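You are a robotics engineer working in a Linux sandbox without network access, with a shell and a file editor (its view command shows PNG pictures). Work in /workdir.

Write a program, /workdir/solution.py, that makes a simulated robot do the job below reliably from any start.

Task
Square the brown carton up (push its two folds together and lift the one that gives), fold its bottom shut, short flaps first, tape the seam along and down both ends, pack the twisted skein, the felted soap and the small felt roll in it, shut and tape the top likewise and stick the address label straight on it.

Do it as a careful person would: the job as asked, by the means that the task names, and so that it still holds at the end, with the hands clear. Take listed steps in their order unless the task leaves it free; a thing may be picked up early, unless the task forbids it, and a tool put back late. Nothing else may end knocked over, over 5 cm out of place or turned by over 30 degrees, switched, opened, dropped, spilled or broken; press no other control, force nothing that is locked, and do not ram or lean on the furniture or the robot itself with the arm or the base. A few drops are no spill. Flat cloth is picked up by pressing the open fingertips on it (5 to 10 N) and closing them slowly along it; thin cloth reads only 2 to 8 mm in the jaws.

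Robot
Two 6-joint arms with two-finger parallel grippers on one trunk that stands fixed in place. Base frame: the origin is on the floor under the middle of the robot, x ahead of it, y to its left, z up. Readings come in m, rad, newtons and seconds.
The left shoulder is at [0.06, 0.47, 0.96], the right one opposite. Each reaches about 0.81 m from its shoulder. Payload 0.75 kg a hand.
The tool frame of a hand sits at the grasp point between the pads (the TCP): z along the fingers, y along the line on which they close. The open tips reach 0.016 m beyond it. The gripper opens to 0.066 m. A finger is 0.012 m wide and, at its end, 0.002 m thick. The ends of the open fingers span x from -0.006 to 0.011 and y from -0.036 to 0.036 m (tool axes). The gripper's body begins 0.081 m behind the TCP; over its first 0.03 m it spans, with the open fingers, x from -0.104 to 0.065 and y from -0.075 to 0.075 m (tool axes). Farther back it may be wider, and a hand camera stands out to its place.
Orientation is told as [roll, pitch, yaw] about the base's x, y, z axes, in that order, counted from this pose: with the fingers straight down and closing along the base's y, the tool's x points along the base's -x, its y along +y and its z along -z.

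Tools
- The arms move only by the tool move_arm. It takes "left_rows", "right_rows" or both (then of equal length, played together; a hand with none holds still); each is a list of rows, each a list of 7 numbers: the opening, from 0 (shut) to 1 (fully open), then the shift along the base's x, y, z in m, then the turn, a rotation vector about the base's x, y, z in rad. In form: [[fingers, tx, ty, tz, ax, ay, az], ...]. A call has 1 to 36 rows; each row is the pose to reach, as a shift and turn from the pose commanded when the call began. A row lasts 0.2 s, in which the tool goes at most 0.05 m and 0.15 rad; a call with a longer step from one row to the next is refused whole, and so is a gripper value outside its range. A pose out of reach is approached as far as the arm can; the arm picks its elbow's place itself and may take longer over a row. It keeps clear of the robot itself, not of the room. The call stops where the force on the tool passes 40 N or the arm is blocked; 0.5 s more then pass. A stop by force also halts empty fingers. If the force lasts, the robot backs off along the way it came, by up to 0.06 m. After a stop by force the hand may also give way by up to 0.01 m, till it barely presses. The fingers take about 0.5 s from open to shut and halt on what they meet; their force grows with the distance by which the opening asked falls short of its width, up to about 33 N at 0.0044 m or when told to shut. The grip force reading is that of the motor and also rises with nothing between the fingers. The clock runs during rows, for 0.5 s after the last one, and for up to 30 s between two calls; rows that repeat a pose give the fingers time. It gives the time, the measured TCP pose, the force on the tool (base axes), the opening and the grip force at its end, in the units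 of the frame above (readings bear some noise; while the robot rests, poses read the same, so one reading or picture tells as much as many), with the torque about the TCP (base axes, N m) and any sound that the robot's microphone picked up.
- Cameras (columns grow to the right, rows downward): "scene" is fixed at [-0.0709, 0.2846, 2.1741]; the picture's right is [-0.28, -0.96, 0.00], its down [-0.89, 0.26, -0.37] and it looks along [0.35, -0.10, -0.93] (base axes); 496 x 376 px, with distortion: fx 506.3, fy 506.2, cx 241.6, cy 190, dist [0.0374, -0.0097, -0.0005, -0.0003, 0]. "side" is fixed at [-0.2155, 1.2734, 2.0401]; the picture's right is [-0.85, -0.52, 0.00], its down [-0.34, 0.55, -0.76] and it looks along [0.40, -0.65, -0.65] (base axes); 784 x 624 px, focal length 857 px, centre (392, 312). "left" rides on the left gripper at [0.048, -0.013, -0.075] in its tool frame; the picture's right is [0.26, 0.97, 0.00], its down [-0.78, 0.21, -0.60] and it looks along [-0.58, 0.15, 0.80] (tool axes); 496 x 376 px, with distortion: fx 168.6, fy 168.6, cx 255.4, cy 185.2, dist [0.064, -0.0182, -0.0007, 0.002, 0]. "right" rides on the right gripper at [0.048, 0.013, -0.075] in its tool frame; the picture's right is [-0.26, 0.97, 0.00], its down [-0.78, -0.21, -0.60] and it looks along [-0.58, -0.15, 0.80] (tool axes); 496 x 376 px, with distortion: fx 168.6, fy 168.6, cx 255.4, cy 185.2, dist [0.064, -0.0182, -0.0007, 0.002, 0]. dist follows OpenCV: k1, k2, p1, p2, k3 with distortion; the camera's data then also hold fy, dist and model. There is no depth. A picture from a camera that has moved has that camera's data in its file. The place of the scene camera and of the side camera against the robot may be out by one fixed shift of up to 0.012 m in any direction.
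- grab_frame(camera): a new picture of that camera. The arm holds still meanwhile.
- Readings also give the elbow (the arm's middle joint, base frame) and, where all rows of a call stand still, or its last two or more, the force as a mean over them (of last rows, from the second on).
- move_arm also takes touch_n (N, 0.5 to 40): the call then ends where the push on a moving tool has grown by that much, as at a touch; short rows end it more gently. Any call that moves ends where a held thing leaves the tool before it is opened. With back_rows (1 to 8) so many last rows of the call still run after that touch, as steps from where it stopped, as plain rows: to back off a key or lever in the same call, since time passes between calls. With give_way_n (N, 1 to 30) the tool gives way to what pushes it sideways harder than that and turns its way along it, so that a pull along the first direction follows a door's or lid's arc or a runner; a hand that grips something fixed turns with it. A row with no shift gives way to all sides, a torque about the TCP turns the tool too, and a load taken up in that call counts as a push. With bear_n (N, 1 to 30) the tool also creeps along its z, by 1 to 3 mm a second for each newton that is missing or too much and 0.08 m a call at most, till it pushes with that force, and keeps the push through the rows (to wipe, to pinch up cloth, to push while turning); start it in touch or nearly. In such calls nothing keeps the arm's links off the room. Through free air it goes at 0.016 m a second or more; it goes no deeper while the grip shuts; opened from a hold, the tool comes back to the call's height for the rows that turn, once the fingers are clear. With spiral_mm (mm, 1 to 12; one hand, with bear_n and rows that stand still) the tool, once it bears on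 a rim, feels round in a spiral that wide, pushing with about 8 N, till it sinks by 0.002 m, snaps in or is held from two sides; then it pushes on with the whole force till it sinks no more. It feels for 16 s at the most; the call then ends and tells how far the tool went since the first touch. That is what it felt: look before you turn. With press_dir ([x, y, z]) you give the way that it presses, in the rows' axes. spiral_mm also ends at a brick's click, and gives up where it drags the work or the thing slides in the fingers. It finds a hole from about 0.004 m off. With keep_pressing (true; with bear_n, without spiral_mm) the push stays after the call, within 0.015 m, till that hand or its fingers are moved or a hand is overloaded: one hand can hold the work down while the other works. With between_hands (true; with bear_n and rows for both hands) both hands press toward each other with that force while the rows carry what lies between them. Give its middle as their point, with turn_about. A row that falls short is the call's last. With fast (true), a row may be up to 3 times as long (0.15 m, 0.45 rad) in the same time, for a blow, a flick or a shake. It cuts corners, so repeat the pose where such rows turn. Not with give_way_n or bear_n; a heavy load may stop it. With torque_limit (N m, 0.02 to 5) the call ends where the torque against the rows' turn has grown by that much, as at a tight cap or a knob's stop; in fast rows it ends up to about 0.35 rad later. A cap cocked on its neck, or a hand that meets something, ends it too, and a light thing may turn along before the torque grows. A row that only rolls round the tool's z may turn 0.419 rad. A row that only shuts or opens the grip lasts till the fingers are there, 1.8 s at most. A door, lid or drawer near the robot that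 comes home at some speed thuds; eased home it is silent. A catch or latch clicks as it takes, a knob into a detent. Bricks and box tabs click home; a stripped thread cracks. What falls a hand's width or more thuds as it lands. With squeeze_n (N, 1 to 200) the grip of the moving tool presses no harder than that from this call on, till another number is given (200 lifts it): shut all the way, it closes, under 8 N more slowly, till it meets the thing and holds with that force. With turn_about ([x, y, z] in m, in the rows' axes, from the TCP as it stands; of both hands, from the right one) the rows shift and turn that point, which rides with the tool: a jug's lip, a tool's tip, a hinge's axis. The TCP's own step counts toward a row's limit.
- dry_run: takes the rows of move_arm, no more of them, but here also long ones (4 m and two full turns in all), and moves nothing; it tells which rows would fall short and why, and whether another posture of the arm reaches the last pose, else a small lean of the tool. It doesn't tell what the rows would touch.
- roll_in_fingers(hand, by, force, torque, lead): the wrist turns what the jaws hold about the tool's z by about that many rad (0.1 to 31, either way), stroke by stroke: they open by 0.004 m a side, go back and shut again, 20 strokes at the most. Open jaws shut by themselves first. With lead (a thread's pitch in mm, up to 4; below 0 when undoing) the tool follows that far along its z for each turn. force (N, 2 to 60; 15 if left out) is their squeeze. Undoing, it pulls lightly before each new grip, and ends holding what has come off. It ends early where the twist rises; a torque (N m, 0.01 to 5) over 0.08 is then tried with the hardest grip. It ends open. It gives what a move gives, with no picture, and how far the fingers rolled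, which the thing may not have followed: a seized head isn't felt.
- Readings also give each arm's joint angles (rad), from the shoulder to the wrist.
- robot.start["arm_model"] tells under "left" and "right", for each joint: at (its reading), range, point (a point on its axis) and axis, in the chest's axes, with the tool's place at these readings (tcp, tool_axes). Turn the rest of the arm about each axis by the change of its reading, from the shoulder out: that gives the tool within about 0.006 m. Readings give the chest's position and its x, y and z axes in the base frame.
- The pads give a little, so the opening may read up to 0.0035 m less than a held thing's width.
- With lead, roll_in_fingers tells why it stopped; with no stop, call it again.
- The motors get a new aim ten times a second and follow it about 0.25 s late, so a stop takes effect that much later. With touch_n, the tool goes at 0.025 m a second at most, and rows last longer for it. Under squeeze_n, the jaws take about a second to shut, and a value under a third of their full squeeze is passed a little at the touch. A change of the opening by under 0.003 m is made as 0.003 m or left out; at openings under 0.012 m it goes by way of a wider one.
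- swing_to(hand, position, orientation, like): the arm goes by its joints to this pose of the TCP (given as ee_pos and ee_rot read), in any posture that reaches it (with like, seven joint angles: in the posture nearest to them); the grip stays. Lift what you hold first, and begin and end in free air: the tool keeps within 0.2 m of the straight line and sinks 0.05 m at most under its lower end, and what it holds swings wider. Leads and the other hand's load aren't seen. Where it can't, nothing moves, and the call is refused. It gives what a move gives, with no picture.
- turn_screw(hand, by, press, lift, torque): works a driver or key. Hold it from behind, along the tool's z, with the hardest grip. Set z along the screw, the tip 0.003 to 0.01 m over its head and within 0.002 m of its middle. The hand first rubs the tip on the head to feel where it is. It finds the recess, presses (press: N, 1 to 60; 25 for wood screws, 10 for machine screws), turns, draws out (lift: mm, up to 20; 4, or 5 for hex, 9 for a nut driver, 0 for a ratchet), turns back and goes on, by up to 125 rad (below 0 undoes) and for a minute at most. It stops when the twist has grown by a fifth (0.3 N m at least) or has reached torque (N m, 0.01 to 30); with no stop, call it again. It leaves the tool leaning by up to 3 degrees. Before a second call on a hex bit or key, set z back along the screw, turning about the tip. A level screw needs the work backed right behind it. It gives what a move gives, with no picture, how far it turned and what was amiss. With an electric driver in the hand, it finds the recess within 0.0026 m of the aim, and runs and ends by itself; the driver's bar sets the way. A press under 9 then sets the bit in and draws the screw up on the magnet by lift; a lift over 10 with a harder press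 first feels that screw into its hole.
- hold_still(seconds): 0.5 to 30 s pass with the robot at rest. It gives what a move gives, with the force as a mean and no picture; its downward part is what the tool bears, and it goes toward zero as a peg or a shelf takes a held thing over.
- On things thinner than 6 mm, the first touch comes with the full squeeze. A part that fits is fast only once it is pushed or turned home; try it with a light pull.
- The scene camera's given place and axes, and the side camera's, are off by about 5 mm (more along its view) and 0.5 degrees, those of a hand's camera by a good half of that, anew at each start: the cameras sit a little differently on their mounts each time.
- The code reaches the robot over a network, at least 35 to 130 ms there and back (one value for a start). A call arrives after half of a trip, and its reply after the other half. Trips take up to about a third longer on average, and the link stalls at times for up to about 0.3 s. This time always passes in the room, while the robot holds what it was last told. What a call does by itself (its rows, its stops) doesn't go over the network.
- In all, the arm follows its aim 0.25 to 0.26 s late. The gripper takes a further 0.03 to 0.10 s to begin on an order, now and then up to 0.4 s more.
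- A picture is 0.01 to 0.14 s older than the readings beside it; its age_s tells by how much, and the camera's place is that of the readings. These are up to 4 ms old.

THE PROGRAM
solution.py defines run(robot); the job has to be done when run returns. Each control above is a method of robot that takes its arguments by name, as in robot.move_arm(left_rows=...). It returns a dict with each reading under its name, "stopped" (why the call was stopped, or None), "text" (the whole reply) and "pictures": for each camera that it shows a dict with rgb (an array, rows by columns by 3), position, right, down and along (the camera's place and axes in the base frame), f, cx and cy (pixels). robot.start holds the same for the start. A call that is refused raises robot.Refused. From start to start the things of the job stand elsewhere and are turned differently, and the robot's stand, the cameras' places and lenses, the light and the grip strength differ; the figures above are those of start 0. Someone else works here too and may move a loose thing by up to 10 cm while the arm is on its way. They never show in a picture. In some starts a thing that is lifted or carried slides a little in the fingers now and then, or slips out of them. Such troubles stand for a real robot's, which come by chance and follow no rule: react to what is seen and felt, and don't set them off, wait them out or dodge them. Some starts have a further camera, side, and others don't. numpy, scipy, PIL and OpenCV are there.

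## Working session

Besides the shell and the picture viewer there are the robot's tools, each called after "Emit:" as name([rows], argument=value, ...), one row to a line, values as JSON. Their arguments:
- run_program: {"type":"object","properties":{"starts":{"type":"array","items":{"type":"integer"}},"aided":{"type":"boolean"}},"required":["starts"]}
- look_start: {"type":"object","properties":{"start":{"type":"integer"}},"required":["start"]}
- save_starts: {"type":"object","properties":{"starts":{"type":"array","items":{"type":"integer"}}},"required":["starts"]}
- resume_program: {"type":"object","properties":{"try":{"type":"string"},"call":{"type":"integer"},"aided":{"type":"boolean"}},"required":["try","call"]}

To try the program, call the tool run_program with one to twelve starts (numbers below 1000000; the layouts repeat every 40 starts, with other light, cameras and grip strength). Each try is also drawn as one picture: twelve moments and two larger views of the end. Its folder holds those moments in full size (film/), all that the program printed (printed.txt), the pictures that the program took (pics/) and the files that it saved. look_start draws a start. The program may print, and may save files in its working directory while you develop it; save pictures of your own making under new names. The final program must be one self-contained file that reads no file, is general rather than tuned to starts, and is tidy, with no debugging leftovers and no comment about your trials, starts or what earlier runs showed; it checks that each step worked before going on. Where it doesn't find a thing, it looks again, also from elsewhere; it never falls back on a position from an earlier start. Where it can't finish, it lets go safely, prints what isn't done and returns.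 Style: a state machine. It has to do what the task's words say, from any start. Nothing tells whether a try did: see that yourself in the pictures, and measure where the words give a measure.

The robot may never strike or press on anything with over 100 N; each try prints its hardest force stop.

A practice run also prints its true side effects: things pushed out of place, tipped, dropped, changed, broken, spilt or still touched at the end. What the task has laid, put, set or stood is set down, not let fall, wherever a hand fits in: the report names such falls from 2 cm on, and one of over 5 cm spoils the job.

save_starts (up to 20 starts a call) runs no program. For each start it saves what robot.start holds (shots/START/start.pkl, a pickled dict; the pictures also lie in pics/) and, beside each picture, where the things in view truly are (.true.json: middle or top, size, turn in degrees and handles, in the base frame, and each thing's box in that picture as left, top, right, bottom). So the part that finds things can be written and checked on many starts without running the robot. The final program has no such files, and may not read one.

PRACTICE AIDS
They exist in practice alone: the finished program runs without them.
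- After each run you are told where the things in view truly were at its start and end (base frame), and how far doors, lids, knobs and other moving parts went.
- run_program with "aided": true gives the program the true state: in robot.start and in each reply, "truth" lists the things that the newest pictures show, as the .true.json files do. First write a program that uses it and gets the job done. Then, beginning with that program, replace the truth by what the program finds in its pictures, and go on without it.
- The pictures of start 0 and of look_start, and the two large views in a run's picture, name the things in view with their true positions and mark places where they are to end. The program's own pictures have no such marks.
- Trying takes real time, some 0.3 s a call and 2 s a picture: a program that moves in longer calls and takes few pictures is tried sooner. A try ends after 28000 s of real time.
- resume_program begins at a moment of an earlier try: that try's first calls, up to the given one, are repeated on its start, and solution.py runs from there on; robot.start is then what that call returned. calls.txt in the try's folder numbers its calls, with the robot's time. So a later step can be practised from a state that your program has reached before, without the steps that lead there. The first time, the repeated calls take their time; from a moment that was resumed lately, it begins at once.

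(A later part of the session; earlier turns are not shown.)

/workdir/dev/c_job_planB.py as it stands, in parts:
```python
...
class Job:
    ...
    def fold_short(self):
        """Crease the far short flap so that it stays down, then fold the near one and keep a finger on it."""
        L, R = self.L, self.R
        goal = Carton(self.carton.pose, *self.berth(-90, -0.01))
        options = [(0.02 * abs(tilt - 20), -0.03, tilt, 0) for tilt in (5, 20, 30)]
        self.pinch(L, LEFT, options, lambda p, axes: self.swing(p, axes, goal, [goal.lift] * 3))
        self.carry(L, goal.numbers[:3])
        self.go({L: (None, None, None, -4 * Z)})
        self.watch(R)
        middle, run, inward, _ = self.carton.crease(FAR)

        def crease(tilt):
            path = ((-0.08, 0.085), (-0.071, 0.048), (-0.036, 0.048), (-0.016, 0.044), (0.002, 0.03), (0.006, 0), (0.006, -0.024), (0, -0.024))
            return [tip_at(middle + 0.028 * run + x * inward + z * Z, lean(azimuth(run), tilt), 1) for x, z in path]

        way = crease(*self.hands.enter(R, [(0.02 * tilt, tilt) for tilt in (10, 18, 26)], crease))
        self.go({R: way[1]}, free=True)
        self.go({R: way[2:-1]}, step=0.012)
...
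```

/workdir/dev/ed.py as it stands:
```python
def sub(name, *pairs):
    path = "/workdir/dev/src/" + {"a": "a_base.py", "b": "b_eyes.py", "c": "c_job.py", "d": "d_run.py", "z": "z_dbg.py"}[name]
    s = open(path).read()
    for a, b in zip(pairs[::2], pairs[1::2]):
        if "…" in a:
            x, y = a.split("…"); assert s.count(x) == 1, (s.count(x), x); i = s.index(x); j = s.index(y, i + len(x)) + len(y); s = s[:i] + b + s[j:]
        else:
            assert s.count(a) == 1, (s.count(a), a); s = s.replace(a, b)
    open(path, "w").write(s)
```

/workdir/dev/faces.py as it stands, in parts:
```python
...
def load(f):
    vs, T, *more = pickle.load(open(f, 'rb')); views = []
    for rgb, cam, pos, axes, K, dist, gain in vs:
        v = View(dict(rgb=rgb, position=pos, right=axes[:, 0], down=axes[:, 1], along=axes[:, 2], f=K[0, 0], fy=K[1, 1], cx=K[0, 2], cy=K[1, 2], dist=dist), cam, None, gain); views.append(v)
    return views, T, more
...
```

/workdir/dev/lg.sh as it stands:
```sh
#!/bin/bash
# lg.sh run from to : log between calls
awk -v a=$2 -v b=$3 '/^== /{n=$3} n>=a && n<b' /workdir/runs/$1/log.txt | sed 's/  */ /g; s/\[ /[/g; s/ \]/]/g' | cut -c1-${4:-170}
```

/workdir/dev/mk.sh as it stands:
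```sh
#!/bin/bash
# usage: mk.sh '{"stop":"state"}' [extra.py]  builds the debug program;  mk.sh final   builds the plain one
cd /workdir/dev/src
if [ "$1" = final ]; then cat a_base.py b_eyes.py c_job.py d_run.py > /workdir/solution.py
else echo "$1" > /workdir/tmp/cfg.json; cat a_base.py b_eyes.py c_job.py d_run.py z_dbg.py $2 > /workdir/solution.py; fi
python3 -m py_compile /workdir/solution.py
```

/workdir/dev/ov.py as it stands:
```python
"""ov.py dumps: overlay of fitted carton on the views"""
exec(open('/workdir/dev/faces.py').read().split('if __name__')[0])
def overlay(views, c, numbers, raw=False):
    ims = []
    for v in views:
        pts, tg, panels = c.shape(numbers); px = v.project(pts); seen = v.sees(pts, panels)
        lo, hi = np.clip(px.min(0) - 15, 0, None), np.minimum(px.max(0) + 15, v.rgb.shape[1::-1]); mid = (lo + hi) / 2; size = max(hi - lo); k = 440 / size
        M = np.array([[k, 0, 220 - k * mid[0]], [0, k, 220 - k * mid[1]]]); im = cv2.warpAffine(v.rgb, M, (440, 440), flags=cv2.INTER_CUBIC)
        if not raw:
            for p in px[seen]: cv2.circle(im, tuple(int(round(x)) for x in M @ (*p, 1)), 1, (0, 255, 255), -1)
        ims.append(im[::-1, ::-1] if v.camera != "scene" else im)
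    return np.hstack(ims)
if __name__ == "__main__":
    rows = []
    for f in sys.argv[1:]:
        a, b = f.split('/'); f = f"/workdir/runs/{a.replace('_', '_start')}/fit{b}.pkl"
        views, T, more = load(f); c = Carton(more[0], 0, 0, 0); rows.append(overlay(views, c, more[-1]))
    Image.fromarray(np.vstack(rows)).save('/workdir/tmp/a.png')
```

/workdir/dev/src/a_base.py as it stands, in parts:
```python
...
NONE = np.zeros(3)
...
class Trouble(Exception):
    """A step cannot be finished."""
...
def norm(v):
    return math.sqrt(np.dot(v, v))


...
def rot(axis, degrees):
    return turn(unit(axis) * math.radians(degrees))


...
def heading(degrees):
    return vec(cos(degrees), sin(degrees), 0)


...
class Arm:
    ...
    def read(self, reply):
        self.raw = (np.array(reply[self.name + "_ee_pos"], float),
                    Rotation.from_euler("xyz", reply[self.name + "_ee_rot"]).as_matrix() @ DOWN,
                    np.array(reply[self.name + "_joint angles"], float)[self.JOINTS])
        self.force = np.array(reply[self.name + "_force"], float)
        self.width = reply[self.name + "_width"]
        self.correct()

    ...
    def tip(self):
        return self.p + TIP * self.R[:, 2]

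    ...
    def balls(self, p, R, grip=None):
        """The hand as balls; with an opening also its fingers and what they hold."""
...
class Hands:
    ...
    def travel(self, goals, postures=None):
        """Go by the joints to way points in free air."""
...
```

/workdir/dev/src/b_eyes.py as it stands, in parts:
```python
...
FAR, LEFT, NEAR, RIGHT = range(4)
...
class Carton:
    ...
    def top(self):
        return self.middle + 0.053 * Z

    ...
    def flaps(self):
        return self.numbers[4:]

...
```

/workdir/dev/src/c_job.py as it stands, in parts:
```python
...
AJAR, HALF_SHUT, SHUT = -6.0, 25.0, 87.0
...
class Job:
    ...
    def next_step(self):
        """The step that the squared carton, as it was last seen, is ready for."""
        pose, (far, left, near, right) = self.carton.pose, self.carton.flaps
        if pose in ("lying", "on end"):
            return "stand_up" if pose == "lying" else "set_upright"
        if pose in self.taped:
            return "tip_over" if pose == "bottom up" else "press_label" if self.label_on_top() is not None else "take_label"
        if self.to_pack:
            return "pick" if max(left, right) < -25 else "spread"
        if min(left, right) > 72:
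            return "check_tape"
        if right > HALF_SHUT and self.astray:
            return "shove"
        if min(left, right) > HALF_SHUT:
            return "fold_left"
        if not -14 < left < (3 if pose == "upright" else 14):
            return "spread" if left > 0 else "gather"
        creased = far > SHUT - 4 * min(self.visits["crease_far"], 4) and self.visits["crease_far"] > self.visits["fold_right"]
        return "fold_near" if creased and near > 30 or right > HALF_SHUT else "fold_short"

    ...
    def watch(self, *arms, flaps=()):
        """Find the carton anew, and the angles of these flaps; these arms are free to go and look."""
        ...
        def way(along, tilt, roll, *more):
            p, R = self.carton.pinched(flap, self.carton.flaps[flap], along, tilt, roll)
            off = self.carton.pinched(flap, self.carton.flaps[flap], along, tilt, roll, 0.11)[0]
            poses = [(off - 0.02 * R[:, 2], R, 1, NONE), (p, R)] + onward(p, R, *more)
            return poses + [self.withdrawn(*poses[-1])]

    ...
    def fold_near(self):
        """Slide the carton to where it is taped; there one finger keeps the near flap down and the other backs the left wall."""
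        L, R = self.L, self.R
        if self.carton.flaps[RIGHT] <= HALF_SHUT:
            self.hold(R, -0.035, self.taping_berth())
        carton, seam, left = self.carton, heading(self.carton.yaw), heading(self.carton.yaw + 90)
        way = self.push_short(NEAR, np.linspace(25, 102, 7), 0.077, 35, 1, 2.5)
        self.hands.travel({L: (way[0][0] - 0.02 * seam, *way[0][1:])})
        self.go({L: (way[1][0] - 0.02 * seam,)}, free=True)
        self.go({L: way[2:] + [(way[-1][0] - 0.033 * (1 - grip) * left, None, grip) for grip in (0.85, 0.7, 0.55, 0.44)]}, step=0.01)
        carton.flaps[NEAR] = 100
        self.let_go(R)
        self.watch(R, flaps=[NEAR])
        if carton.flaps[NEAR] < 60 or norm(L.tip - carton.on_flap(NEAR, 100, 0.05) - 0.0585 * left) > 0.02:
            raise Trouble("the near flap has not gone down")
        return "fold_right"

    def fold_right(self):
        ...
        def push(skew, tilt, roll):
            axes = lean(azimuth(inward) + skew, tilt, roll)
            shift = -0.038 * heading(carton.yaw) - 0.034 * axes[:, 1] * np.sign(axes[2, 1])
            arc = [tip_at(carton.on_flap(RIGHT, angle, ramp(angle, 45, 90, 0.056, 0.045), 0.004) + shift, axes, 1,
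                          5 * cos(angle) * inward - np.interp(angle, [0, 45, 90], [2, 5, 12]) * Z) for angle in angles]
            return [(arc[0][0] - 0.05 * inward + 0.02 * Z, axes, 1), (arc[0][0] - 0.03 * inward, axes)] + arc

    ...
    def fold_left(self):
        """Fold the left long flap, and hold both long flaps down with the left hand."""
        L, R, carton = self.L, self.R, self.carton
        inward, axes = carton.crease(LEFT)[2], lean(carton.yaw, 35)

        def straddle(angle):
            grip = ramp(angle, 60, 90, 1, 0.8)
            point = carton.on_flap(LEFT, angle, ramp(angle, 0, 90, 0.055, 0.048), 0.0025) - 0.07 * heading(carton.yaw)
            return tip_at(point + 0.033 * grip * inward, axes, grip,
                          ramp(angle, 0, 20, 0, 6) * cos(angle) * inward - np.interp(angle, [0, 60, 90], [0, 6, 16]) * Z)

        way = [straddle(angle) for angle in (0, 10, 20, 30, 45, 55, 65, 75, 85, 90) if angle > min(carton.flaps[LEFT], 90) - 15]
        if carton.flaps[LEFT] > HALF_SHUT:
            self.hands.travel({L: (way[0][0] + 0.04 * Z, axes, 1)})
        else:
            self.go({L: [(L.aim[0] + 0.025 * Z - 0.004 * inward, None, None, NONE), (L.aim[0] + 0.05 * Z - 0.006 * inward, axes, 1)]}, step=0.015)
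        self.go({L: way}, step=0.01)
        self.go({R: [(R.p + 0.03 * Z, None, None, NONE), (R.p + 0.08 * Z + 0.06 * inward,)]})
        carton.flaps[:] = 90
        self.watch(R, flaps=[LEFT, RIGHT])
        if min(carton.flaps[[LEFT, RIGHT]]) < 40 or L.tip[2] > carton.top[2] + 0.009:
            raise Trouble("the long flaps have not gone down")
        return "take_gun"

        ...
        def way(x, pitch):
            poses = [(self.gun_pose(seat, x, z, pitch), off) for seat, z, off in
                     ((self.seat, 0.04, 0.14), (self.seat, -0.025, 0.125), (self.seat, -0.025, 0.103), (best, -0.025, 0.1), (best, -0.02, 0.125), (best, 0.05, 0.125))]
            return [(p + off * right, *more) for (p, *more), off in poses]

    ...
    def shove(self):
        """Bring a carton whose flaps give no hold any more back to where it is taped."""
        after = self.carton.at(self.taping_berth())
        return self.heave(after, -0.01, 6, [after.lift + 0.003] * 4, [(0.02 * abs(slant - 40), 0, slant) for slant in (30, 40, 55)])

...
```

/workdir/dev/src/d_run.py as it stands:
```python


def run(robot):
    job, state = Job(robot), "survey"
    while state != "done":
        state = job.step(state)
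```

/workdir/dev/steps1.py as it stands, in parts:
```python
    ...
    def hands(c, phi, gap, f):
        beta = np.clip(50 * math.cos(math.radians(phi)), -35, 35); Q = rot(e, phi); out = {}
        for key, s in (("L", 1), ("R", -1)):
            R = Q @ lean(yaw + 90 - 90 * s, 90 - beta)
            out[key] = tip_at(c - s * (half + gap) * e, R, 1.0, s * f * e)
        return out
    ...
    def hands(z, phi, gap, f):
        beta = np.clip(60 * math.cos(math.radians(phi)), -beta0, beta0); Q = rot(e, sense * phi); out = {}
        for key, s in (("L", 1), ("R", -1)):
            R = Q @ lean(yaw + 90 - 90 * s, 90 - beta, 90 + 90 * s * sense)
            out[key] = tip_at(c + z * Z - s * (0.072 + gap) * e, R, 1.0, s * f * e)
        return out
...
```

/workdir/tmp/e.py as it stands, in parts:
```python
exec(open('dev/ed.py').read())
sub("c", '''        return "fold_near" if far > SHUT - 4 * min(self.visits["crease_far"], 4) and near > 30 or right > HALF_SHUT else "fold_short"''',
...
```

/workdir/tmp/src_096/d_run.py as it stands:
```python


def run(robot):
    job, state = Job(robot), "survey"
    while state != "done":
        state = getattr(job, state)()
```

View /workdir/tmp/a.png

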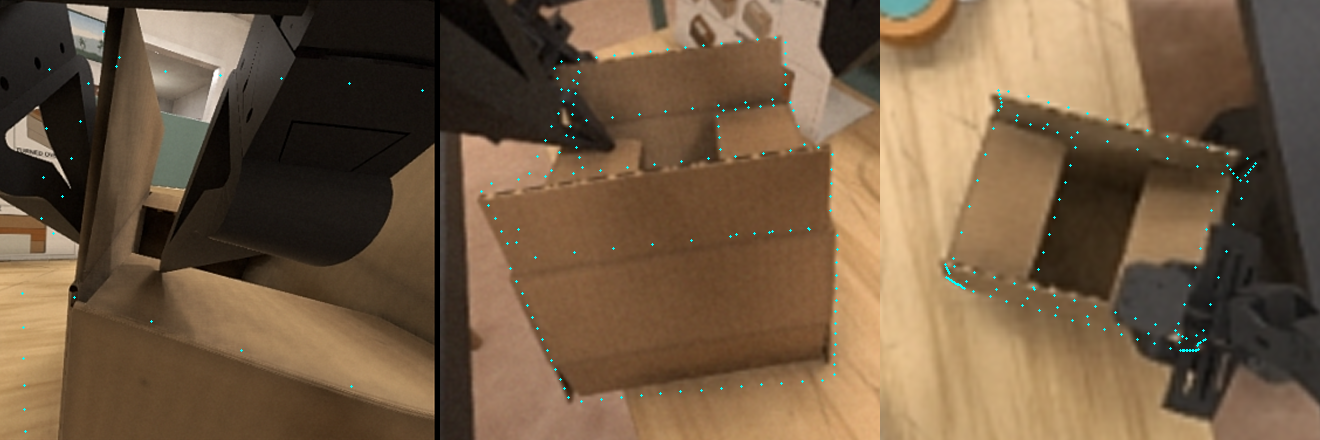

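```bash
cd /workdir; dev/lg.sh 132_start36 186 346 150 | grep -v "travel:\|settle:\|jaws:\|let_go:\|free_hands\| fit \|held \|rips\|heard" | head -90; for r in runs/129* runs/132*; do echo $r $(grep -A1 "== fold_right" $r/log.txt | grep choose | cut -d']' -f1 | cut -c16-) $(grep -B1 "== fold_left" $r/log.txt | grep tips); done
```

```text
== recover 186
== inspect 194
 FIT 198 bot 0.362 -0.006 -18 sh-2 q0.83 3,2,-0@92/92 4,5,-0@28/25 4,8,-0@88/89 3,5,-0@54/52
== fold_left 198
 [200 333s fold_left:1753] l [0.296 0.021 0.894] e[0 7 -20] r2 F[2 -1 5] w0.052
 [201 335s fold_left:1754] r [0.303 -0.224 1.185] e[-1 1 0] r0 F[0 1 -2] w0.066
 FIT 205 bot 0.351 -0.035 -10 sh-6 q0.63 14,0,-24@85/92 21,5,-11@90/25 13,11,5@86/116 6,8,-8@13/52
 FIT 209 bot 0.358 -0.036 -3 sh-3 q0.68 22,11,-24@91/92 17,5,-11@76/25 18,-3,5@91/116 25,4,-7@58/52
 tips [-65. 54. -21.]
== take_gun 209
 choose right [30.0, 0.0] [0.6 0. 2.2 -0.6 0.5 -2.1] 1.49
 spot gun [0.463 -0.273 0.794] 0.78 err [-0. 4.] 1
 [213 355s reach_for:1276] r [0.419 -0.29 0.794] e[-2 1 -1] r1 F[0 1 2] w0.066
 spot gun [0.459 -0.274 0.4] 0.80 err [-4. 3.] 0
 [215 357s take_gun:1776] r [0.42 -0.292 0.755] e[-1 -1 0] r0 F[-2 0 2] w0.066
 [217 361s take_gun:1783] r [0.422 -0.294 0.883] e[1 -2 -2] r0 F[2 -1 -9] w0.0218 T0.23 g34
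== right_gun 217
 choose right [0.04, -90.0] [0.5 0.2 1.2 0.5 1.5 -1.] 0.13
 [221 374s right_gun:1803] r [0.428 -0.151 1.142] e[3 0 -6] r1 F[1 2 -8] w0.0218 T0.16 g34
 [223 379s right_gun:1803] r [0.428 -0.152 1.143] e[2 -1 -5] r1 F[2 2 -8] w0.0218 T0.19 g34
 [225 384s right_gun:1803] r [0.428 -0.153 1.143] e[2 -2 -5] r1 F[1 1 -7] w0.0218 T0.16 g32
== tape 225
 choose right [] [0.6 0.6 0.6 0.7 1.3 -1.] 3.17
 [228 392s roll_tape:1844] r [0.539 -0.041 1.051] e[0 1 3] r1 F[-7 -2 -5] w0.0218 T0.15 g33
 REACH roll_tape:1844 right short 0.022 to [0.54 -0.054 1.058] q [0.48 0.81 0.58 0.85 1.36 -0.99]
 [230 393s roll_tape:1844] r [0.518 -0.025 1.046] e[-14 14 -1] r3 F[9 3 -1] w0.0218 T0.47 g33
 REACH roll_tape:1844 right short 0.015 to [0.534 -0.051 1.057] q [0.49 0.81 0.58 0.87 1.38 -0.95]
 [232 394s roll_tape:1844] r [0.517 -0.025 1.042] e[-17 12 -6] r4 F[13 6 -2] w0.0218 T0.52 g33
 REACH roll_tape:1844 right short 0.013 to [0.536 -0.05 1.057] q [0.49 0.82 0.58 0.87 1.37 -0.95]
 [234 396s roll_tape:1844] r [0.515 -0.028 1.038] e[-18 10 -10] r4 F[14 7 -5] w0.0218 T0.74 g33
 REACH roll_tape:1844 right short 0.015 to [0.535 -0.051 1.058] q [0.49 0.82 0.58 0.87 1.37 -0.95]
 [236 397s roll_tape:1844] r [0.514 -0.029 1.036] e[-19 9 -11] r5 F[20 9 -1] w0.0218 T0.65 g33
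 REACH roll_tape:1844 right short 0.014 to [0.536 -0.05 1.057] q [0.48 0.82 0.58 0.88 1.37 -0.94]
 [238 400s roll_tape:1844] r [0.484 -0.018 1.096] e[-27 12 -4] r4 F[12 6 -2] w0.0218 T0.24 g33
 REACH roll_tape:1844 right short 0.011 to [0.512 -0.043 1.11] q [0.54 0.63 0.72 0.78 1.26 -1.01]
 [240 405s roll_tape:1844] r [0.404 -0.042 1.099] e[0 -18 -9] r1 F[8 6 -2] w0.0218 T0.30 g33
 [242 407s roll_tape:1844] r [0.389 -0.035 1.094] e[13 -12 -12] r3 F[9 6 -1] w0.0218 T0.36 g33
 [244 408s roll_tape:1844] r [0.358 -0.013 1.097] e[0 9 -13] r2 F[-4 -4 -4] w0.0218 T0.24 g33
 [245 412s tear_tape:1879] r [0.362 -0.018 1.237] e[1 4 0] r0 F[-6 -7 -11] w0.0218 T0.20 g33
== right_gun 245
 choose right [0.04, -90.0] [0.4 0.1 1.4 0.9 1.3 -1.3] 0.06
 [249 419s right_gun:1803] r [0.425 -0.147 1.147] e[0 4 -1] r0 F[2 1 -7] w0.0218 T0.18 g33
== tape 250
 choose right [] [0.6 0.6 0.7 0.8 1.2 -1.1] 2.33
 [253 427s roll_tape:1844] r [0.546 -0.037 1.053] e[1 2 1] r1 F[-14 -7 -9] w0.0218 T0.21 g33
 REACH roll_tape:1844 right short 0.016 to [0.545 -0.052 1.061] q [0.47 0.82 0.58 0.89 1.34 -1.01]
 [255 428s roll_tape:1844] r [0.52 -0.015 1.053] e[-18 21 2] r4 F[2 1 -2] w0.0218 T0.45 g33
 REACH roll_tape:1844 right short 0.009 to [0.54 -0.049 1.059] q [0.48 0.82 0.58 0.91 1.35 -0.97]
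 [257 430s roll_tape:1844] r [0.517 -0.025 1.048] e[-21 11 -3] r5 F[19 10 -2] w0.0218 T0.38 g33
 REACH roll_tape:1844 right short 0.009 to [0.54 -0.048 1.06] q [0.48 0.82 0.58 0.91 1.35 -0.97]
 [259 431s roll_tape:1844] r [0.517 -0.024 1.047] e[-23 10 -4] r5 F[18 9 -2] w0.0218 T0.42 g33
 REACH roll_tape:1844 right short 0.007 to [0.542 -0.048 1.06] q [0.48 0.83 0.58 0.92 1.34 -0.97]
 [261 432s roll_tape:1844] r [0.514 -0.026 1.05] e[-25 8 -2] r5 F[13 6 -6] w0.0218 T0.66 g33
 REACH roll_tape:1844 right short 0.007 to [0.542 -0.048 1.06] q [0.48 0.83 0.58 0.92 1.34 -0.97]
 [263 435s roll_tape:1844] r [0.484 -0.023 1.1] e[-27 7 -1] r5 F[16 9 0] w0.0218 T0.13 g33
 REACH roll_tape:1844 right short 0.003 to [0.511 -0.043 1.11] q [0.53 0.6 0.81 0.84 1.2 -1.08]
 [265 440s roll_tape:1844] r [0.403 -0.043 1.101] e[1 -18 -8] r1 F[8 6 -4] w0.0218 T0.40 g33
 [267 442s roll_tape:1844] r [0.386 -0.035 1.098] e[10 -12 -9] r3 F[9 4 0] w0.0218 T0.36 g33
 [269 443s roll_tape:1844] r [0.356 -0.017 1.097] e[-1 5 -14] r2 F[-3 -4 -4] w0.0218 T0.27 g33
 [270 447s tear_tape:1879] r [0.361 -0.017 1.237] e[1 5 -1] r0 F[-5 -6 -10] w0.0218 T0.23 g33
 [271 450s tape:1908] l [0.295 0.098 0.952] e[-1 -1 0] r0 F[2 -6 -1] w0.066
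== put_gun 271
 choose right [] [0.6 0. 2.2 -0.6 0.5 -2.1] 0.32
 [274 458s put_back:1205] r [0.419 -0.287 0.757] e[0 3 1] r0 F[-2 0 2] w0.0218 T0.50 g33
 [276 461s put_back:1208] r [0.417 -0.288 0.884] e[-1 2 0] r1 F[0 0 -5] w0.066
== check_tape 276
 FIT 280 bot 0.317 0.024 -31 sh-1 q0.83 4,1,-0@90/92 3,3,-0@23/22 4,1,-0@90/88 6,1,-0@43/42
 tape [0.07 0.02 0. 0.12 0.19 0.05 0.11 -0.02 -0.04 -0.02 0.03]
== shove 284
 choose left [0.0, 40.0] [0.5 0.4 1.7 0.9 1.3 -2.] 0.12
 choose right [0.0, 55.0] [1.2 -0. 2.1 -0.2 0.4 0.3] 0.68
 FIT 289 bot 0.319 0.027 -32 sh-2 q0.80 5,3,-0@92/92 7,5,-0@23/22 7,7,-0@87/88 6,6,-0@43/42
 [290 488s heave:1950] l [0.359 0.112 0.87] e[0 -1 0] r0 F[1 0 3] w0.0459 r [0.257 -0.055 0.869] e[-1 1 -1] r0 F[-1 -4 2] w0.0459
 [291 490s heave:1953] l [0.345 0.093 0.867] e[0 1 -3] r0 F[0 9 1] w0.0459 r [0.27 -0.035 0.871] e[0 -1 0] r0 F[-6 -12 1] w0.0459
 [292 492s heave:1953] l [0.391 0.086 0.874] e[1 0 1] r0 F[-3 10 1] w0.0459 r [0.331 -0.05 0.874] e[1 -1 1] r0 F[-7 -12 0] w0.0459
 [293 494s heave:1953] l [0.401 0.115 0.864] e[-1 1 -4] r1 F[5 -2 -4] w0.0459 r [0.319 -0.074 0.868] e[1 1 1] r0 F[4 6 -2] w0.0459
 [294 496s heave:1953] l [0.409 0.133 0.933] e[-1 1 -4] r1 F[0 0 -4] w0.0459 r [0.312 -0.094 0.938] e[3 0 1] r0 F[1 0 -3] w0.0459
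 FIT 298 bot 0.326 0.035 -25 sh-2 q0.82 2,0,-0@98/92 3,1,-0@21/22 4,3,-0@14/88 3,1,-0@45/42
== shove 298
 choose left [0.0, 40.0] [0.4 0.4 1.8 0.9 1.2 -2.] 0.07
 choose right [0.0, 55.0] [1.1 0. 2.1 0.1 0.4 -0.1] 0.58
 FIT 303 bot 0.328 0.038 -26 sh-2 q0.82 3,3,-0@96/92 5,4,-0@23/22 5,6,-0@14/88 3,4,-0@44/42
 [304 510s heave:1950] l [0.361 0.129 0.871] e[1 0 1] r0 F[1 0 3] w0.0459 r [0.274 -0.049 0.872] e[-1 1 2] r0 F[-3 -6 1] w0.0459
 [305 511s heave:1953] l [0.352 0.105 0.87] e[3 -1 0] r0 F[4 7 1] w0.0459 r [0.284 -0.028 0.869] e[-1 -1 -2] r0 F[-6 -13 1] w0.0459
 [306 513s heave:1953] l [0.391 0.086 0.875] e[1 0 1] r0 F[-4 10 1] w0.0459 r [0.331 -0.05 0.873] e[2 -2 0] r0 F[-7 -12 1] w0.0459
 [307 515s heave:1953] l [0.401 0.113 0.865] e[0 0 -3] r1 F[7 -3 -4] w0.0459 r [0.318 -0.076 0.866] e[1 0 -2] r0 F[4 6 -2] w0.0459
 [308 517s heave:1953] l [0.409 0.132 0.935] e[-1 0 -3] r1 F[2 -2 -3] w0.0459 r [0.311 -0.095 0.937] e[2 -2 -1] r0 F[2 2 -4] w0.0459
 FIT 312 bot 0.326 0.036 -25 sh-1 q0.83 3,2,-0@95/92 3,3,-0@23/22 3,4,-0@16/88 4,2,-0@44/42
== spread 312
 choose left [15.0, 0.0] [0.8 0.1 1.5 0.2 1.1 0.3] 0.05
runs/129_start20 [0.0, 35.0, -90.0 [0.0, 55.0, 90.0 tips [-56. 69. -13.] [-42. -43. -23.] tips [-56. 60. -13.] [-36. -52. -30.]
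runs/129_start23 [0.0, 35.0, -90.0 [0.0, 55.0, 90.0 [0.0, 55.0, 90.0 [0.0, 55.0, 90.0 [0.0, 55.0, 90.0 [0.0, 55.0, 90.0 [0.0, 55.0, 90.0 tips [-53. 67. -13.] [-39. -43. -25.]
runs/129_start25 [0.0, 35.0, -90.0 [0.0, 55.0, 90.0 [0.0, 55.0, 90.0 [0.0, 55.0, 90.0 [0.0, 55.0, 90.0 [0.0, 55.0, 90.0 [0.0, 55.0, 90.0 tips [-56. 62. -13.] [-43. -46. -23.]
runs/129_start27 [0.0, 35.0, -90.0 [0.0, 55.0, 90.0 tips [-56. 62. -14.] [-43. -47. -23.] tips [-55. 58. -13.] [-35. -54. -30.]
runs/129_start28 [0.0, 35.0, -90.0 [0.0, 55.0, 90.0 tips [-53. 64. -13.] [-39. -44. -25.] tips [-57. 59. -11.] [-37. -52. -33.]
runs/129_start29 [0.0, 35.0, -90.0 [0.0, 55.0, 90.0 tips [-59. 62. -12.] [-44. -45. -22.] tips [-54. 59. -13.] [-32. -55. -29.]
runs/132_start25 [0.0, 35.0, -90.0 [0.0, 35.0, -90.0 tips [-57. 66. -14.] [-41. -44. -24.] tips [-57. 63. -14.] [-38. -55. -23.]
runs/132_start30 [0.0, 35.0, -90.0 [0.0, 55.0, 90.0 tips [-53. 65. -13.] [-42. -44. -24.] tips [-55. 58. -13.] [-37. -54. -30.]
runs/132_start32 [0.0, 35.0, -90.0 [12.0, 45.0, 90.0 tips [-53. 65. -14.] [-42. -46. -25.] tips [-54. 57. -14.] [-35. -57. -28.]
runs/132_start34 [0.0, 35.0, -90.0 [0.0, 55.0, 90.0 tips [-54. 73. -12.] [-42. -45. -26.] tips [-56. 58. -14.] [-37. -53. -32.]
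runs/132_start35 [0.0, 35.0, -90.0 [0.0, 55.0, 90.0 tips [-54. 61. -13.] [-39. -47. -24.] tips [-56. 59. -14.] [-37. -53. -31.]
runs/132_start36 [0.0, 35.0, -90.0 [0.0, 35.0, -90.0 [0.0, 55.0, 90.0 tips [-61. 66. -13.] [-47. -46. -22.] tips [-56. 57. -13.] [-38. -48. -22.] tips [-56. 59. -13.] [-36. -53. -29.]
```

```bash
cd /workdir; python3 dev/ov.py 132_36/184 132_36/205
```

```text
(no output)
```

View /workdir/tmp/a.png

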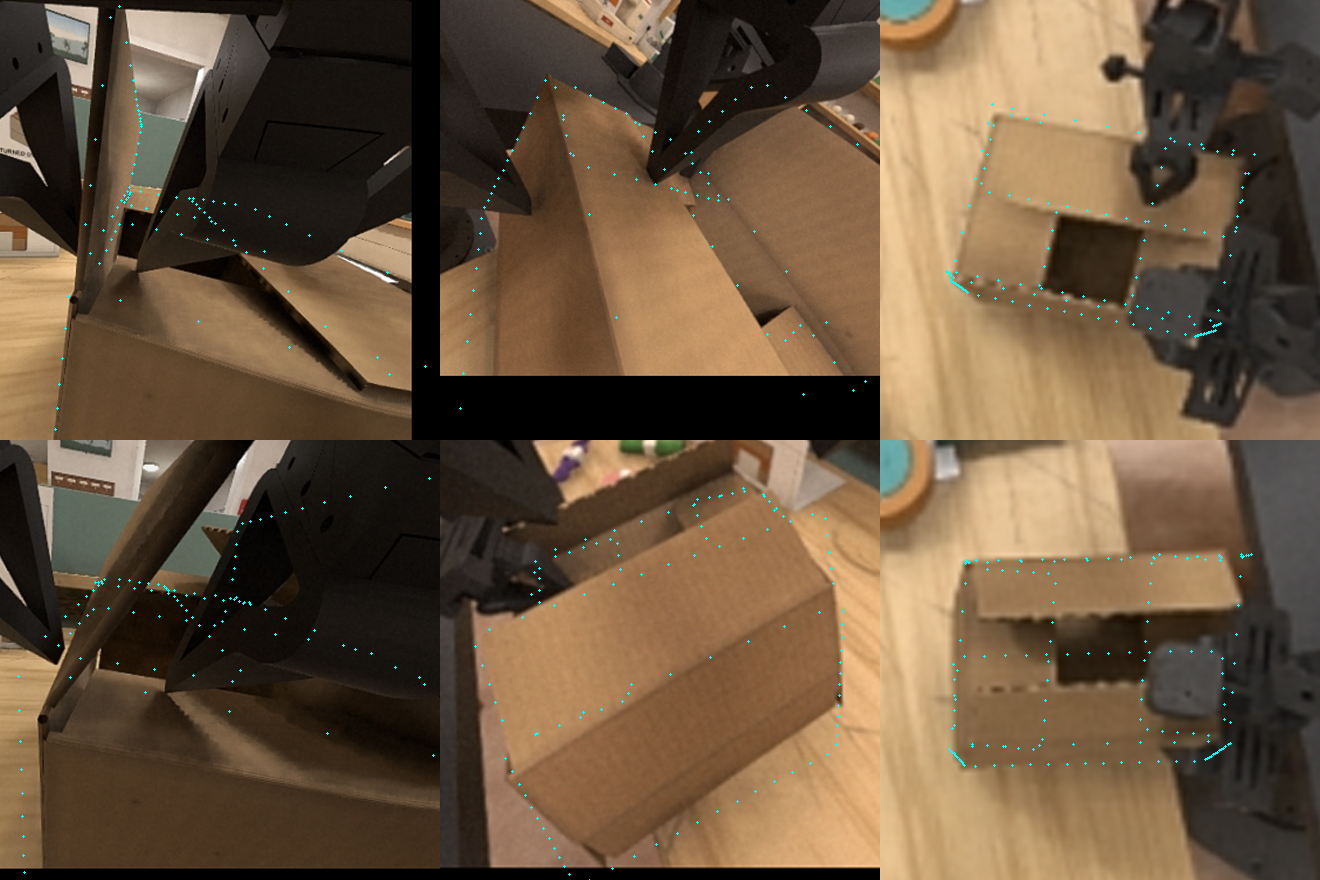

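```bash
cd /workdir; cat > tmp/cl.py <<'E'
import pickle, sys
src = "".join(open("/workdir/dev/src/" + f).read() for f in ("a_base.py", "b_eyes.py", "c_job.py", "d_run.py"))
exec(src)
np.set_printoptions(precision=3, suppress=True, linewidth=200)
import io
class Spy: pass
def unpack(f):
    class U(pickle.Unpickler):
        def persistent_load(self, i): return globals()[i]
    return U(open(f, "rb")).load()
E
cat > tmp/c1.py <<'E'
exec(open('/workdir/tmp/cl.py').read())
s, job = unpack("/workdir/runs/132_start36/state186.pkl")
L, R, c = job.L, job.R, job.carton
a, b = L.balls(L.p, L.R, 0.85), R.balls(R.p, R.R, 1)
d = np.linalg.norm(a[:, None, :3] - b[None, :, :3], axis=2) - a[:, None, 3] - b[None, :, 3]
for k in np.argsort(d, axis=None)[:6]:
    i, j = divmod(k, len(b)); print(f"{d[i, j]:.3f}", "L", (a[i, :3] - L.p) @ L.R, "R", (b[j, :3] - R.p) @ R.R, "at", (a[i, :3] - c.top) @ rot(Z, c.yaw), (b[j, :3] - c.top) @ rot(Z, c.yaw))
E
python3 tmp/c1.py; ls runs/132_start36/film | head -14; grep -n "time_s: 308" runs/132_start36/log.txt | cut -c1-100
```

```text
0.003 L [ 0.002 -0.03   0.01 ] R [ 0.002 -0.045 -0.04 ] at [-0.067 -0.028  0.036] [-0.043 -0.045  0.049]
0.005 L [ 0.002 -0.034 -0.012] R [ 0.002 -0.045 -0.04 ] at [-0.08  -0.032  0.053] [-0.043 -0.045  0.049]
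0.008 L [ 0.002 -0.03   0.01 ] R [ 0.002 -0.039 -0.012] at [-0.067 -0.028  0.036] [-0.043 -0.034  0.023]
0.017 L [ 0.002 -0.04  -0.04 ] R [ 0.002 -0.045 -0.04 ] at [-0.097 -0.038  0.076] [-0.043 -0.045  0.049]
0.022 L [ 0.002 -0.04  -0.04 ] R [ 0.    -0.06  -0.095] at [-0.097 -0.038  0.076] [-0.045 -0.063  0.103]
0.022 L [ 0.002 -0.034 -0.012] R [ 0.002 -0.039 -0.012] at [-0.08  -0.032  0.053] [-0.043 -0.034  0.023]
00_0s.png
01_186s.png
02_468s.png
03_642s.png
04_802s.png
05_943s.png
06_1022s.png
07_1078s.png
08_1127s.png
09_1228s.png
10_1282s.png
11_1302s.png
205:  TEXT time_s: 308.6 | left_ee_pos: [0.3013, 0.0274, 0.9618] | left_ee_rot: [-0.017, -0.648, -0.
```

```bash
cd /workdir; python3 dev/ov.py 132_36/298; cat dev/faces.py | head -30
```

```text
"""usage: faces.py dump.pkl ... : rectified far wall, top, near wall per view"""
exec(open('/workdir/dev/off.py').read())
def load(f):
    vs, T, *more = pickle.load(open(f, 'rb')); views = []
    for rgb, cam, pos, axes, K, dist, gain in vs:
        v = View(dict(rgb=rgb, position=pos, right=axes[:, 0], down=axes[:, 1], along=axes[:, 2], f=K[0, 0], fy=K[1, 1], cx=K[0, 2], cy=K[1, 2], dist=dist), cam, None, gain); views.append(v)
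    return views, T, more
def unfolded(c, v):
    s = np.arange(-0.21, 0.21, 0.001); y = np.arange(-0.08, 0.08, 0.001)
    P = np.stack(np.broadcast_arrays(np.clip(s, -0.109, 0.109)[None], -y[:, None], -np.maximum(np.abs(s) - 0.109, 0)[None]), -1) @ rot(Z, c.yaw).T + c.top
    px = v.project(P).astype(np.float32); im = cv2.remap(v.rgb, px[..., 0], px[..., 1], cv2.INTER_LINEAR)
    loc = (v.position - c.top) @ rot(Z, c.yaw)
    if loc[0] < 0.115: im[:, s > 0.109] = 0
    if loc[0] > -0.115: im[:, s < -0.109] = 0
    for t in (-0.159, -0.139, 0.139, 0.159): im[:6, np.abs(s - t) < 0.0006] = 255
    return im
if __name__ == "__main__":
    rows = []
    for f in sys.argv[1:]:
        views, T, more = load(f); c = Carton(more[0], 0, 0, 0); c.numbers = more[-1]
        rows.append(np.hstack([unfolded(c, v) for v in views]))
    Image.fromarray(np.vstack(rows)).save('/workdir/tmp/a.png')
```

View /workdir/tmp/a.png

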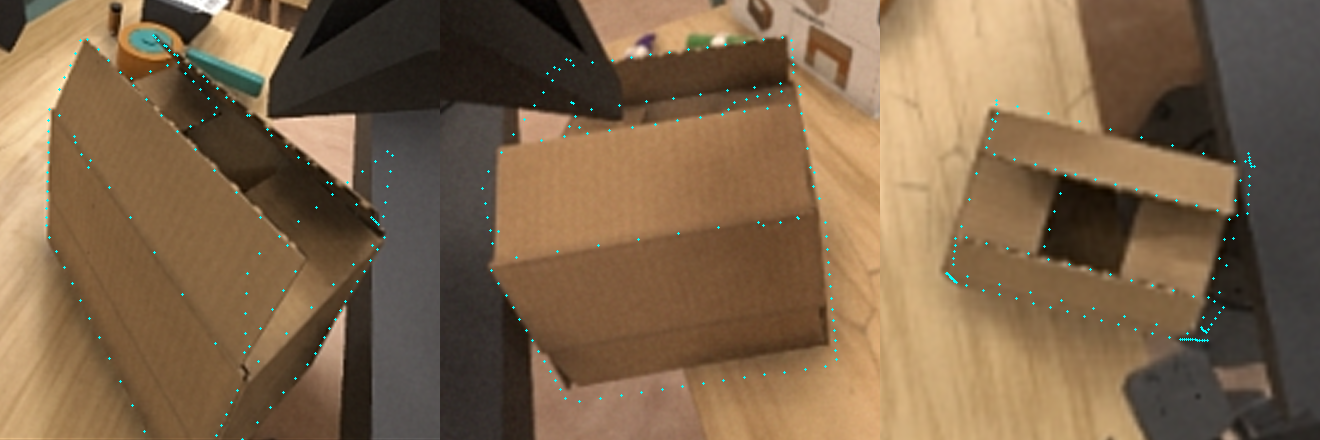

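```bash
cd /workdir; for r in runs/129* runs/132*; do echo $(grep -B1 "== take_gun" $r/log.txt | grep tips); done | tr '\n' ' '; python3 - <<'E'
exec(open('dev/ed.py').read())
sub("c",
'''        if right > HALF_SHUT and self.astray:
            return "shove"
        if min(left, right) > HALF_SHUT:
            return "fold_left"
''','''        if right > HALF_SHUT:
            return "shove" if self.astray else "fold_near" if abs(left) < 12 else "fold_right"
''',
'''        return "fold_near" if creased and near > 30 or right > HALF_SHUT else "fold_short"''',
'''        return "fold_near" if creased and near > 30 else "fold_short"''',
'''        self.watch(R, flaps=[NEAR])
        if carton.flaps[NEAR] < 60 or norm(L.tip''','''        self.watch(R)
        if norm(L.tip''',
'shift = -0.038 * heading(carton.yaw)', 'shift = -0.027 * heading(carton.yaw)',
'0.0025) - 0.07 * heading(carton.yaw)', '0.0025) - 0.072 * heading(carton.yaw)',
'''for angle in (0, 10, 20, 30, 45, 55, 65, 75, 85, 90) if''', '''for angle in (-40, -25, 0, 10, 20, 30, 45, 55, 65, 75, 85, 90) if''',
'''        if carton.flaps[LEFT] > HALF_SHUT:
            self.hands.travel({L: (way[0][0] + 0.04 * Z, axes, 1)})''','''        if norm(L.tip - carton.top) > 0.12:
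            self.hands.travel({L: (way[0][0] + 0.04 * Z, axes, 1, NONE)})''',
'''< 40 or L.tip[2] > carton.top[2] + 0.009:
            raise Trouble("the long flaps have not gone down")''','''< 40 or abs(L.tip[2] - carton.top[2]) > 0.009 or self.astray:
            raise Trouble("the long flaps have not gone down as they should")''',
'[after.lift + 0.003] * 4', '[after.lift + 0.012] * 4')
E
dev/mk.sh '{"max":7,"lines":2,"stop":"put_gun"}'
```

```text
tips [-73. -4. -1.] tips [-80. -7. 1.] tips [-71. -11. -0.] tips [-73. -8. -1.] tips [-74. -4. -1.] tips [-78. -7. 1.] tips [-73. -7. -1.] tips [-76. -1. -0.] tips [-78. -9. 0.] tips [-74. -9. -3.] tips [-82. -4. -2.] tips [-73. -8. -2.] tips [-80. -8. -1.] tips [-71. -8. -0.] tips [-78. -6. 1.] tips [-71. -4. -2.] tips [-79. -5. -0.] tips [-77. -9. -0.] tips [-77. -7. 1.] tips [-78. -7. -1.] tips [-78. -9. -0.] tips [-65. 54. -21.] tips [-75. -5. -0.] tips [-78. -7. 1.] 
```

Emit:
resume_program(try="132_start36", call=194, aided=true)

```text
start 36: the program ran to its end; ended at 434 s after 67 calls; force stops 1, the hardest at 43 N; side effects: order gun is still touched; picture: runs/133_start36/film.png
truly, at the start (base frame, m): brown carton middle [0.419, 0.108, 0.742], turned -90.0 degrees; twisted skein middle [0.37, 0.472, 0.758], turned -126.0 degrees; brown carton inside top [0.374, 0.109, 0.813], turned -90.0 degrees; felted soap middle [0.417, 0.279, 0.756], turned 95.0 degrees; small felt roll middle [0.512, 0.407, 0.759], turned -46.0 degrees; address label middle [0.485, -0.424, 0.815], turned -94.0 degrees; brown carton back bottom flap middle [0.332, -0.031, 0.751], turned to 0.0 degrees (shut 90.0, open 0.0); brown carton back wall middle [0.418, -0.032, 0.751], turned to 178.0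 degrees (shut 90.0, open 0.0); brown carton back top flap middle [0.504, -0.032, 0.751], turned to 0.0 degrees (shut 90.0, open 0.0); brown carton front bottom flap middle [0.333, 0.109, 0.742], turned to 0.0 degrees (shut 90.0, open 0.0); brown carton left bottom flap middle [0.337, 0.144, 0.748], turned to 0.0 degrees (shut 90.0, open 0.0); brown carton left wall middle [0.419, 0.143, 0.748], turned to 2.0 degrees (shut 90.0, open 0.0); brown carton front top flap middle [0.505, 0.108, 0.742], turned to 0.0 degrees (shut 90.0, open 0.0); brown carton left top flap middle [0.502, 0.143, 0.748], turned to 0.0 degrees (shut 90.0, open 0.0); teal tape gun middle [0.463, -0.277, 0.769], turned 0.0 degrees; leaflet middle [0.657, 0.323, 0.887], turned -88.0 degrees
truly, at the end (base frame, m): brown carton middle [0.335, -0.076, 0.861], turned -17.0 degrees; twisted skein middle [0.37, 0.472, 0.758], turned -126.0 degrees; brown carton inside top [0.356, -0.008, 0.906], turned -17.0 degrees; felted soap middle [0.421, 0.323, 0.756], turned 153.0 degrees; small felt roll middle [0.512, 0.407, 0.759], turned -46.0 degrees; address label middle [0.485, -0.424, 0.815], turned -94.0 degrees; teal tape gun middle [0.212, 0.04, 1.164], turned -19.0 degrees; brown carton back bottom flap middle [0.372, 0.025, 0.912], turned to 90.3 degrees (shut 90.0, open 0.0); brown carton back wall middle [0.383, 0.059, 0.861], turned to 92.8 degrees (shut 90.0, open 0.0); brown carton right bottom flap middle [0.428, -0.027, 0.907], turned to 92.2 degrees (shut 90.0, open 0.0); brown carton left bottom flap middle [0.29, 0.01, 0.908], turned to 90.0 degrees (shut 90.0, open 0.0); brown carton front bottom flap middle [0.346, -0.042, 0.912], turned to 90.3 degrees (shut 90.0, open 0.0); brown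 carton back top flap middle [0.382, 0.059, 0.775], turned to 1.5 degrees (shut 90.0, open 0.0); brown carton left wall middle [0.257, 0.022, 0.861], turned to 87.2 degrees (shut 90.0, open 0.0); brown carton left top flap middle [0.256, 0.023, 0.779], turned to -1.3 degrees (shut 90.0, open 0.0); brown carton front top flap middle [0.337, -0.072, 0.775], turned to 7.1 degrees (shut 90.0, open 0.0)
truly, parts that move: brown carton back bottom flap turns from 90 (shut) to 0 (open) degrees: 0 at the start, -0.8 to 90.4 on the way, 90.3 at the end; brown carton back wall turns from 90 (shut) to 0 (open) degrees: 178 at the start, 45 to 178 on the way, 92.8 at the end; brown carton back top flap turns from 90 (shut) to 0 (open) degrees: 0 at the start, -3.6 to 2.2 on the way, 1.5 at the end; brown carton front bottom flap turns from 90 (shut) to 0 (open) degrees: 0 at the start, -4.5 to 90.7 on the way, 90.3 at the end; brown carton left bottom flap turns from 90 (shut) to 0 (open) degrees: 0 at the start, -1.9 to 105 on the way, 90 at the end; brown carton left wall turns from 90 (shut) to 0 (open) degrees: 2 at the start, 2 to 135 on the way, 87.2 at the end; brown carton front top flap turns from 90 (shut) to 0 (open) degrees: 0 at the start, 0 to 21.7 on the way, 7.1 at the end; brown carton left top flap turns from 90 (shut) to 0 (open) degrees: 0 at the start, -2.4 to 0 on the way, -1.3 at the end
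resumed 132_start36/state194.key inspect 0.000
inspect@194 right@198 left@204 take_gun@211 right_gun@219 tape@224 put_gun@261 -> put_gun
```

Emit:
resume_program(try="132_start36", call=284, aided=true)

```text
start 36: the program ran to its end; ended at 641 s after 91 calls; force stops 0; side effects: order gun is still touched; picture: runs/134_start36/film.png
truly, at the start (base frame, m): brown carton middle [0.419, 0.108, 0.742], turned -90.0 degrees; twisted skein middle [0.37, 0.472, 0.758], turned -126.0 degrees; brown carton inside top [0.374, 0.109, 0.813], turned -90.0 degrees; felted soap middle [0.417, 0.279, 0.756], turned 95.0 degrees; small felt roll middle [0.512, 0.407, 0.759], turned -46.0 degrees; address label middle [0.485, -0.424, 0.815], turned -94.0 degrees; brown carton back bottom flap middle [0.332, -0.031, 0.751], turned to 0.0 degrees (shut 90.0, open 0.0); brown carton back wall middle [0.418, -0.032, 0.751], turned to 178.0 degrees (shut 90.0, open 0.0); brown carton back top flap middle [0.504, -0.032, 0.751], turned to 0.0 degrees (shut 90.0, open 0.0); brown carton front bottom flap middle [0.333, 0.109, 0.742], turned to 0.0 degrees (shut 90.0, open 0.0); brown carton left bottom flap middle [0.337, 0.144, 0.748], turned to 0.0 degrees (shut 90.0, open 0.0); brown carton left wall middle [0.419, 0.143, 0.748], turned to 2.0 degrees (shut 90.0, open 0.0); brown carton front top flap middle [0.505, 0.108, 0.742], turned to 0.0 degrees (shut 90.0, open 0.0); brown carton left top flap middle [0.502, 0.143, 0.748], turned to 0.0 degrees (shut 90.0, open 0.0); teal tape gun middle [0.463, -0.277, 0.769], turned 0.0 degrees; leaflet middle [0.657, 0.323, 0.887], turned -88.0 degrees
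truly, at the end (base frame, m): brown carton middle [0.288, -0.031, 0.861], turned -25.0 degrees; twisted skein middle [0.37, 0.472, 0.758], turned -126.0 degrees; brown carton inside top [0.318, 0.034, 0.906], turned -25.0 degrees; felted soap middle [0.421, 0.323, 0.756], turned 153.0 degrees; small felt roll middle [0.512, 0.407, 0.759], turned -46.0 degrees; address label middle [0.485, -0.424, 0.815], turned -94.0 degrees; teal tape gun middle [0.182, 0.1, 1.163], turned -26.0 degrees; brown carton back bottom flap middle [0.339, 0.064, 0.912], turned to 90.3 degrees (shut 90.0, open 0.0); brown carton back wall middle [0.354, 0.097, 0.861], turned to 92.7 degrees (shut 90.0, open 0.0); brown carton right bottom flap middle [0.386, 0.004, 0.907], turned to 92.1 degrees (shut 90.0, open 0.0); brown carton left bottom flap middle [0.256, 0.061, 0.908], turned to 90.0 degrees (shut 90.0, open 0.0); brown carton front bottom flap middle [0.303, 0.001, 0.912], turned to 90.3 degrees (shut 90.0, open 0.0); brown carton back top flap middle [0.354, 0.096, 0.775], turned to 1.7 degrees (shut 90.0, open 0.0); brown carton left wall middle [0.224, 0.078, 0.861], turned to 87.3 degrees (shut 90.0, open 0.0); brown carton left top flap middle [0.224, 0.078, 0.779], turned to -1.2 degrees (shut 90.0, open 0.0); leaflet middle [0.657, 0.323, 0.887], turned -88.0 degrees
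truly, parts that move: brown carton back bottom flap turns from 90 (shut) to 0 (open) degrees: 0 at the start, 0 to 90.4 on the way, 90.3 at the end; brown carton back wall turns from 90 (shut) to 0 (open) degrees: 178 at the start, 92.7 to 178 on the way, 92.7 at the end; brown carton back top flap turns from 90 (shut) to 0 (open) degrees: 0 at the start, -1.2 to 2.8 on the way, 1.7 at the end; brown carton front bottom flap turns from 90 (shut) to 0 (open) degrees: 0 at the start, 0 to 90.4 on the way, 90.3 at the end; brown carton left bottom flap turns from 90 (shut) to 0 (open) degrees: 0 at the start, 0 to 116.3 on the way, 90 at the end; brown carton left wall turns from 90 (shut) to 0 (open) degrees: 2 at the start, 2 to 87.3 on the way, 87.3 at the end; brown carton front top flap turns from 90 (shut) to 0 (open) degrees: 0 at the start, 0 to 9.3 on the way, 9.3 at the end; brown carton left top flap turns from 90 (shut) to 0 (open) degrees: 0 at the start, -1.3 to 0 on the way, -1.2 at the end
resumed 132_start36/state284.key shove 0.005
shove@284 shove@298 right@312 left@318 take_gun@325 right_gun@333 tape@338 put_gun@375 -> put_gun
```

```bash
cd /workdir; dev/mk.sh '{"max":7,"lines":2,"stop":"shove","peek":["heave"],"every":1,"cams":["scene","right","left"]}'
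```

```text
(no output)
```

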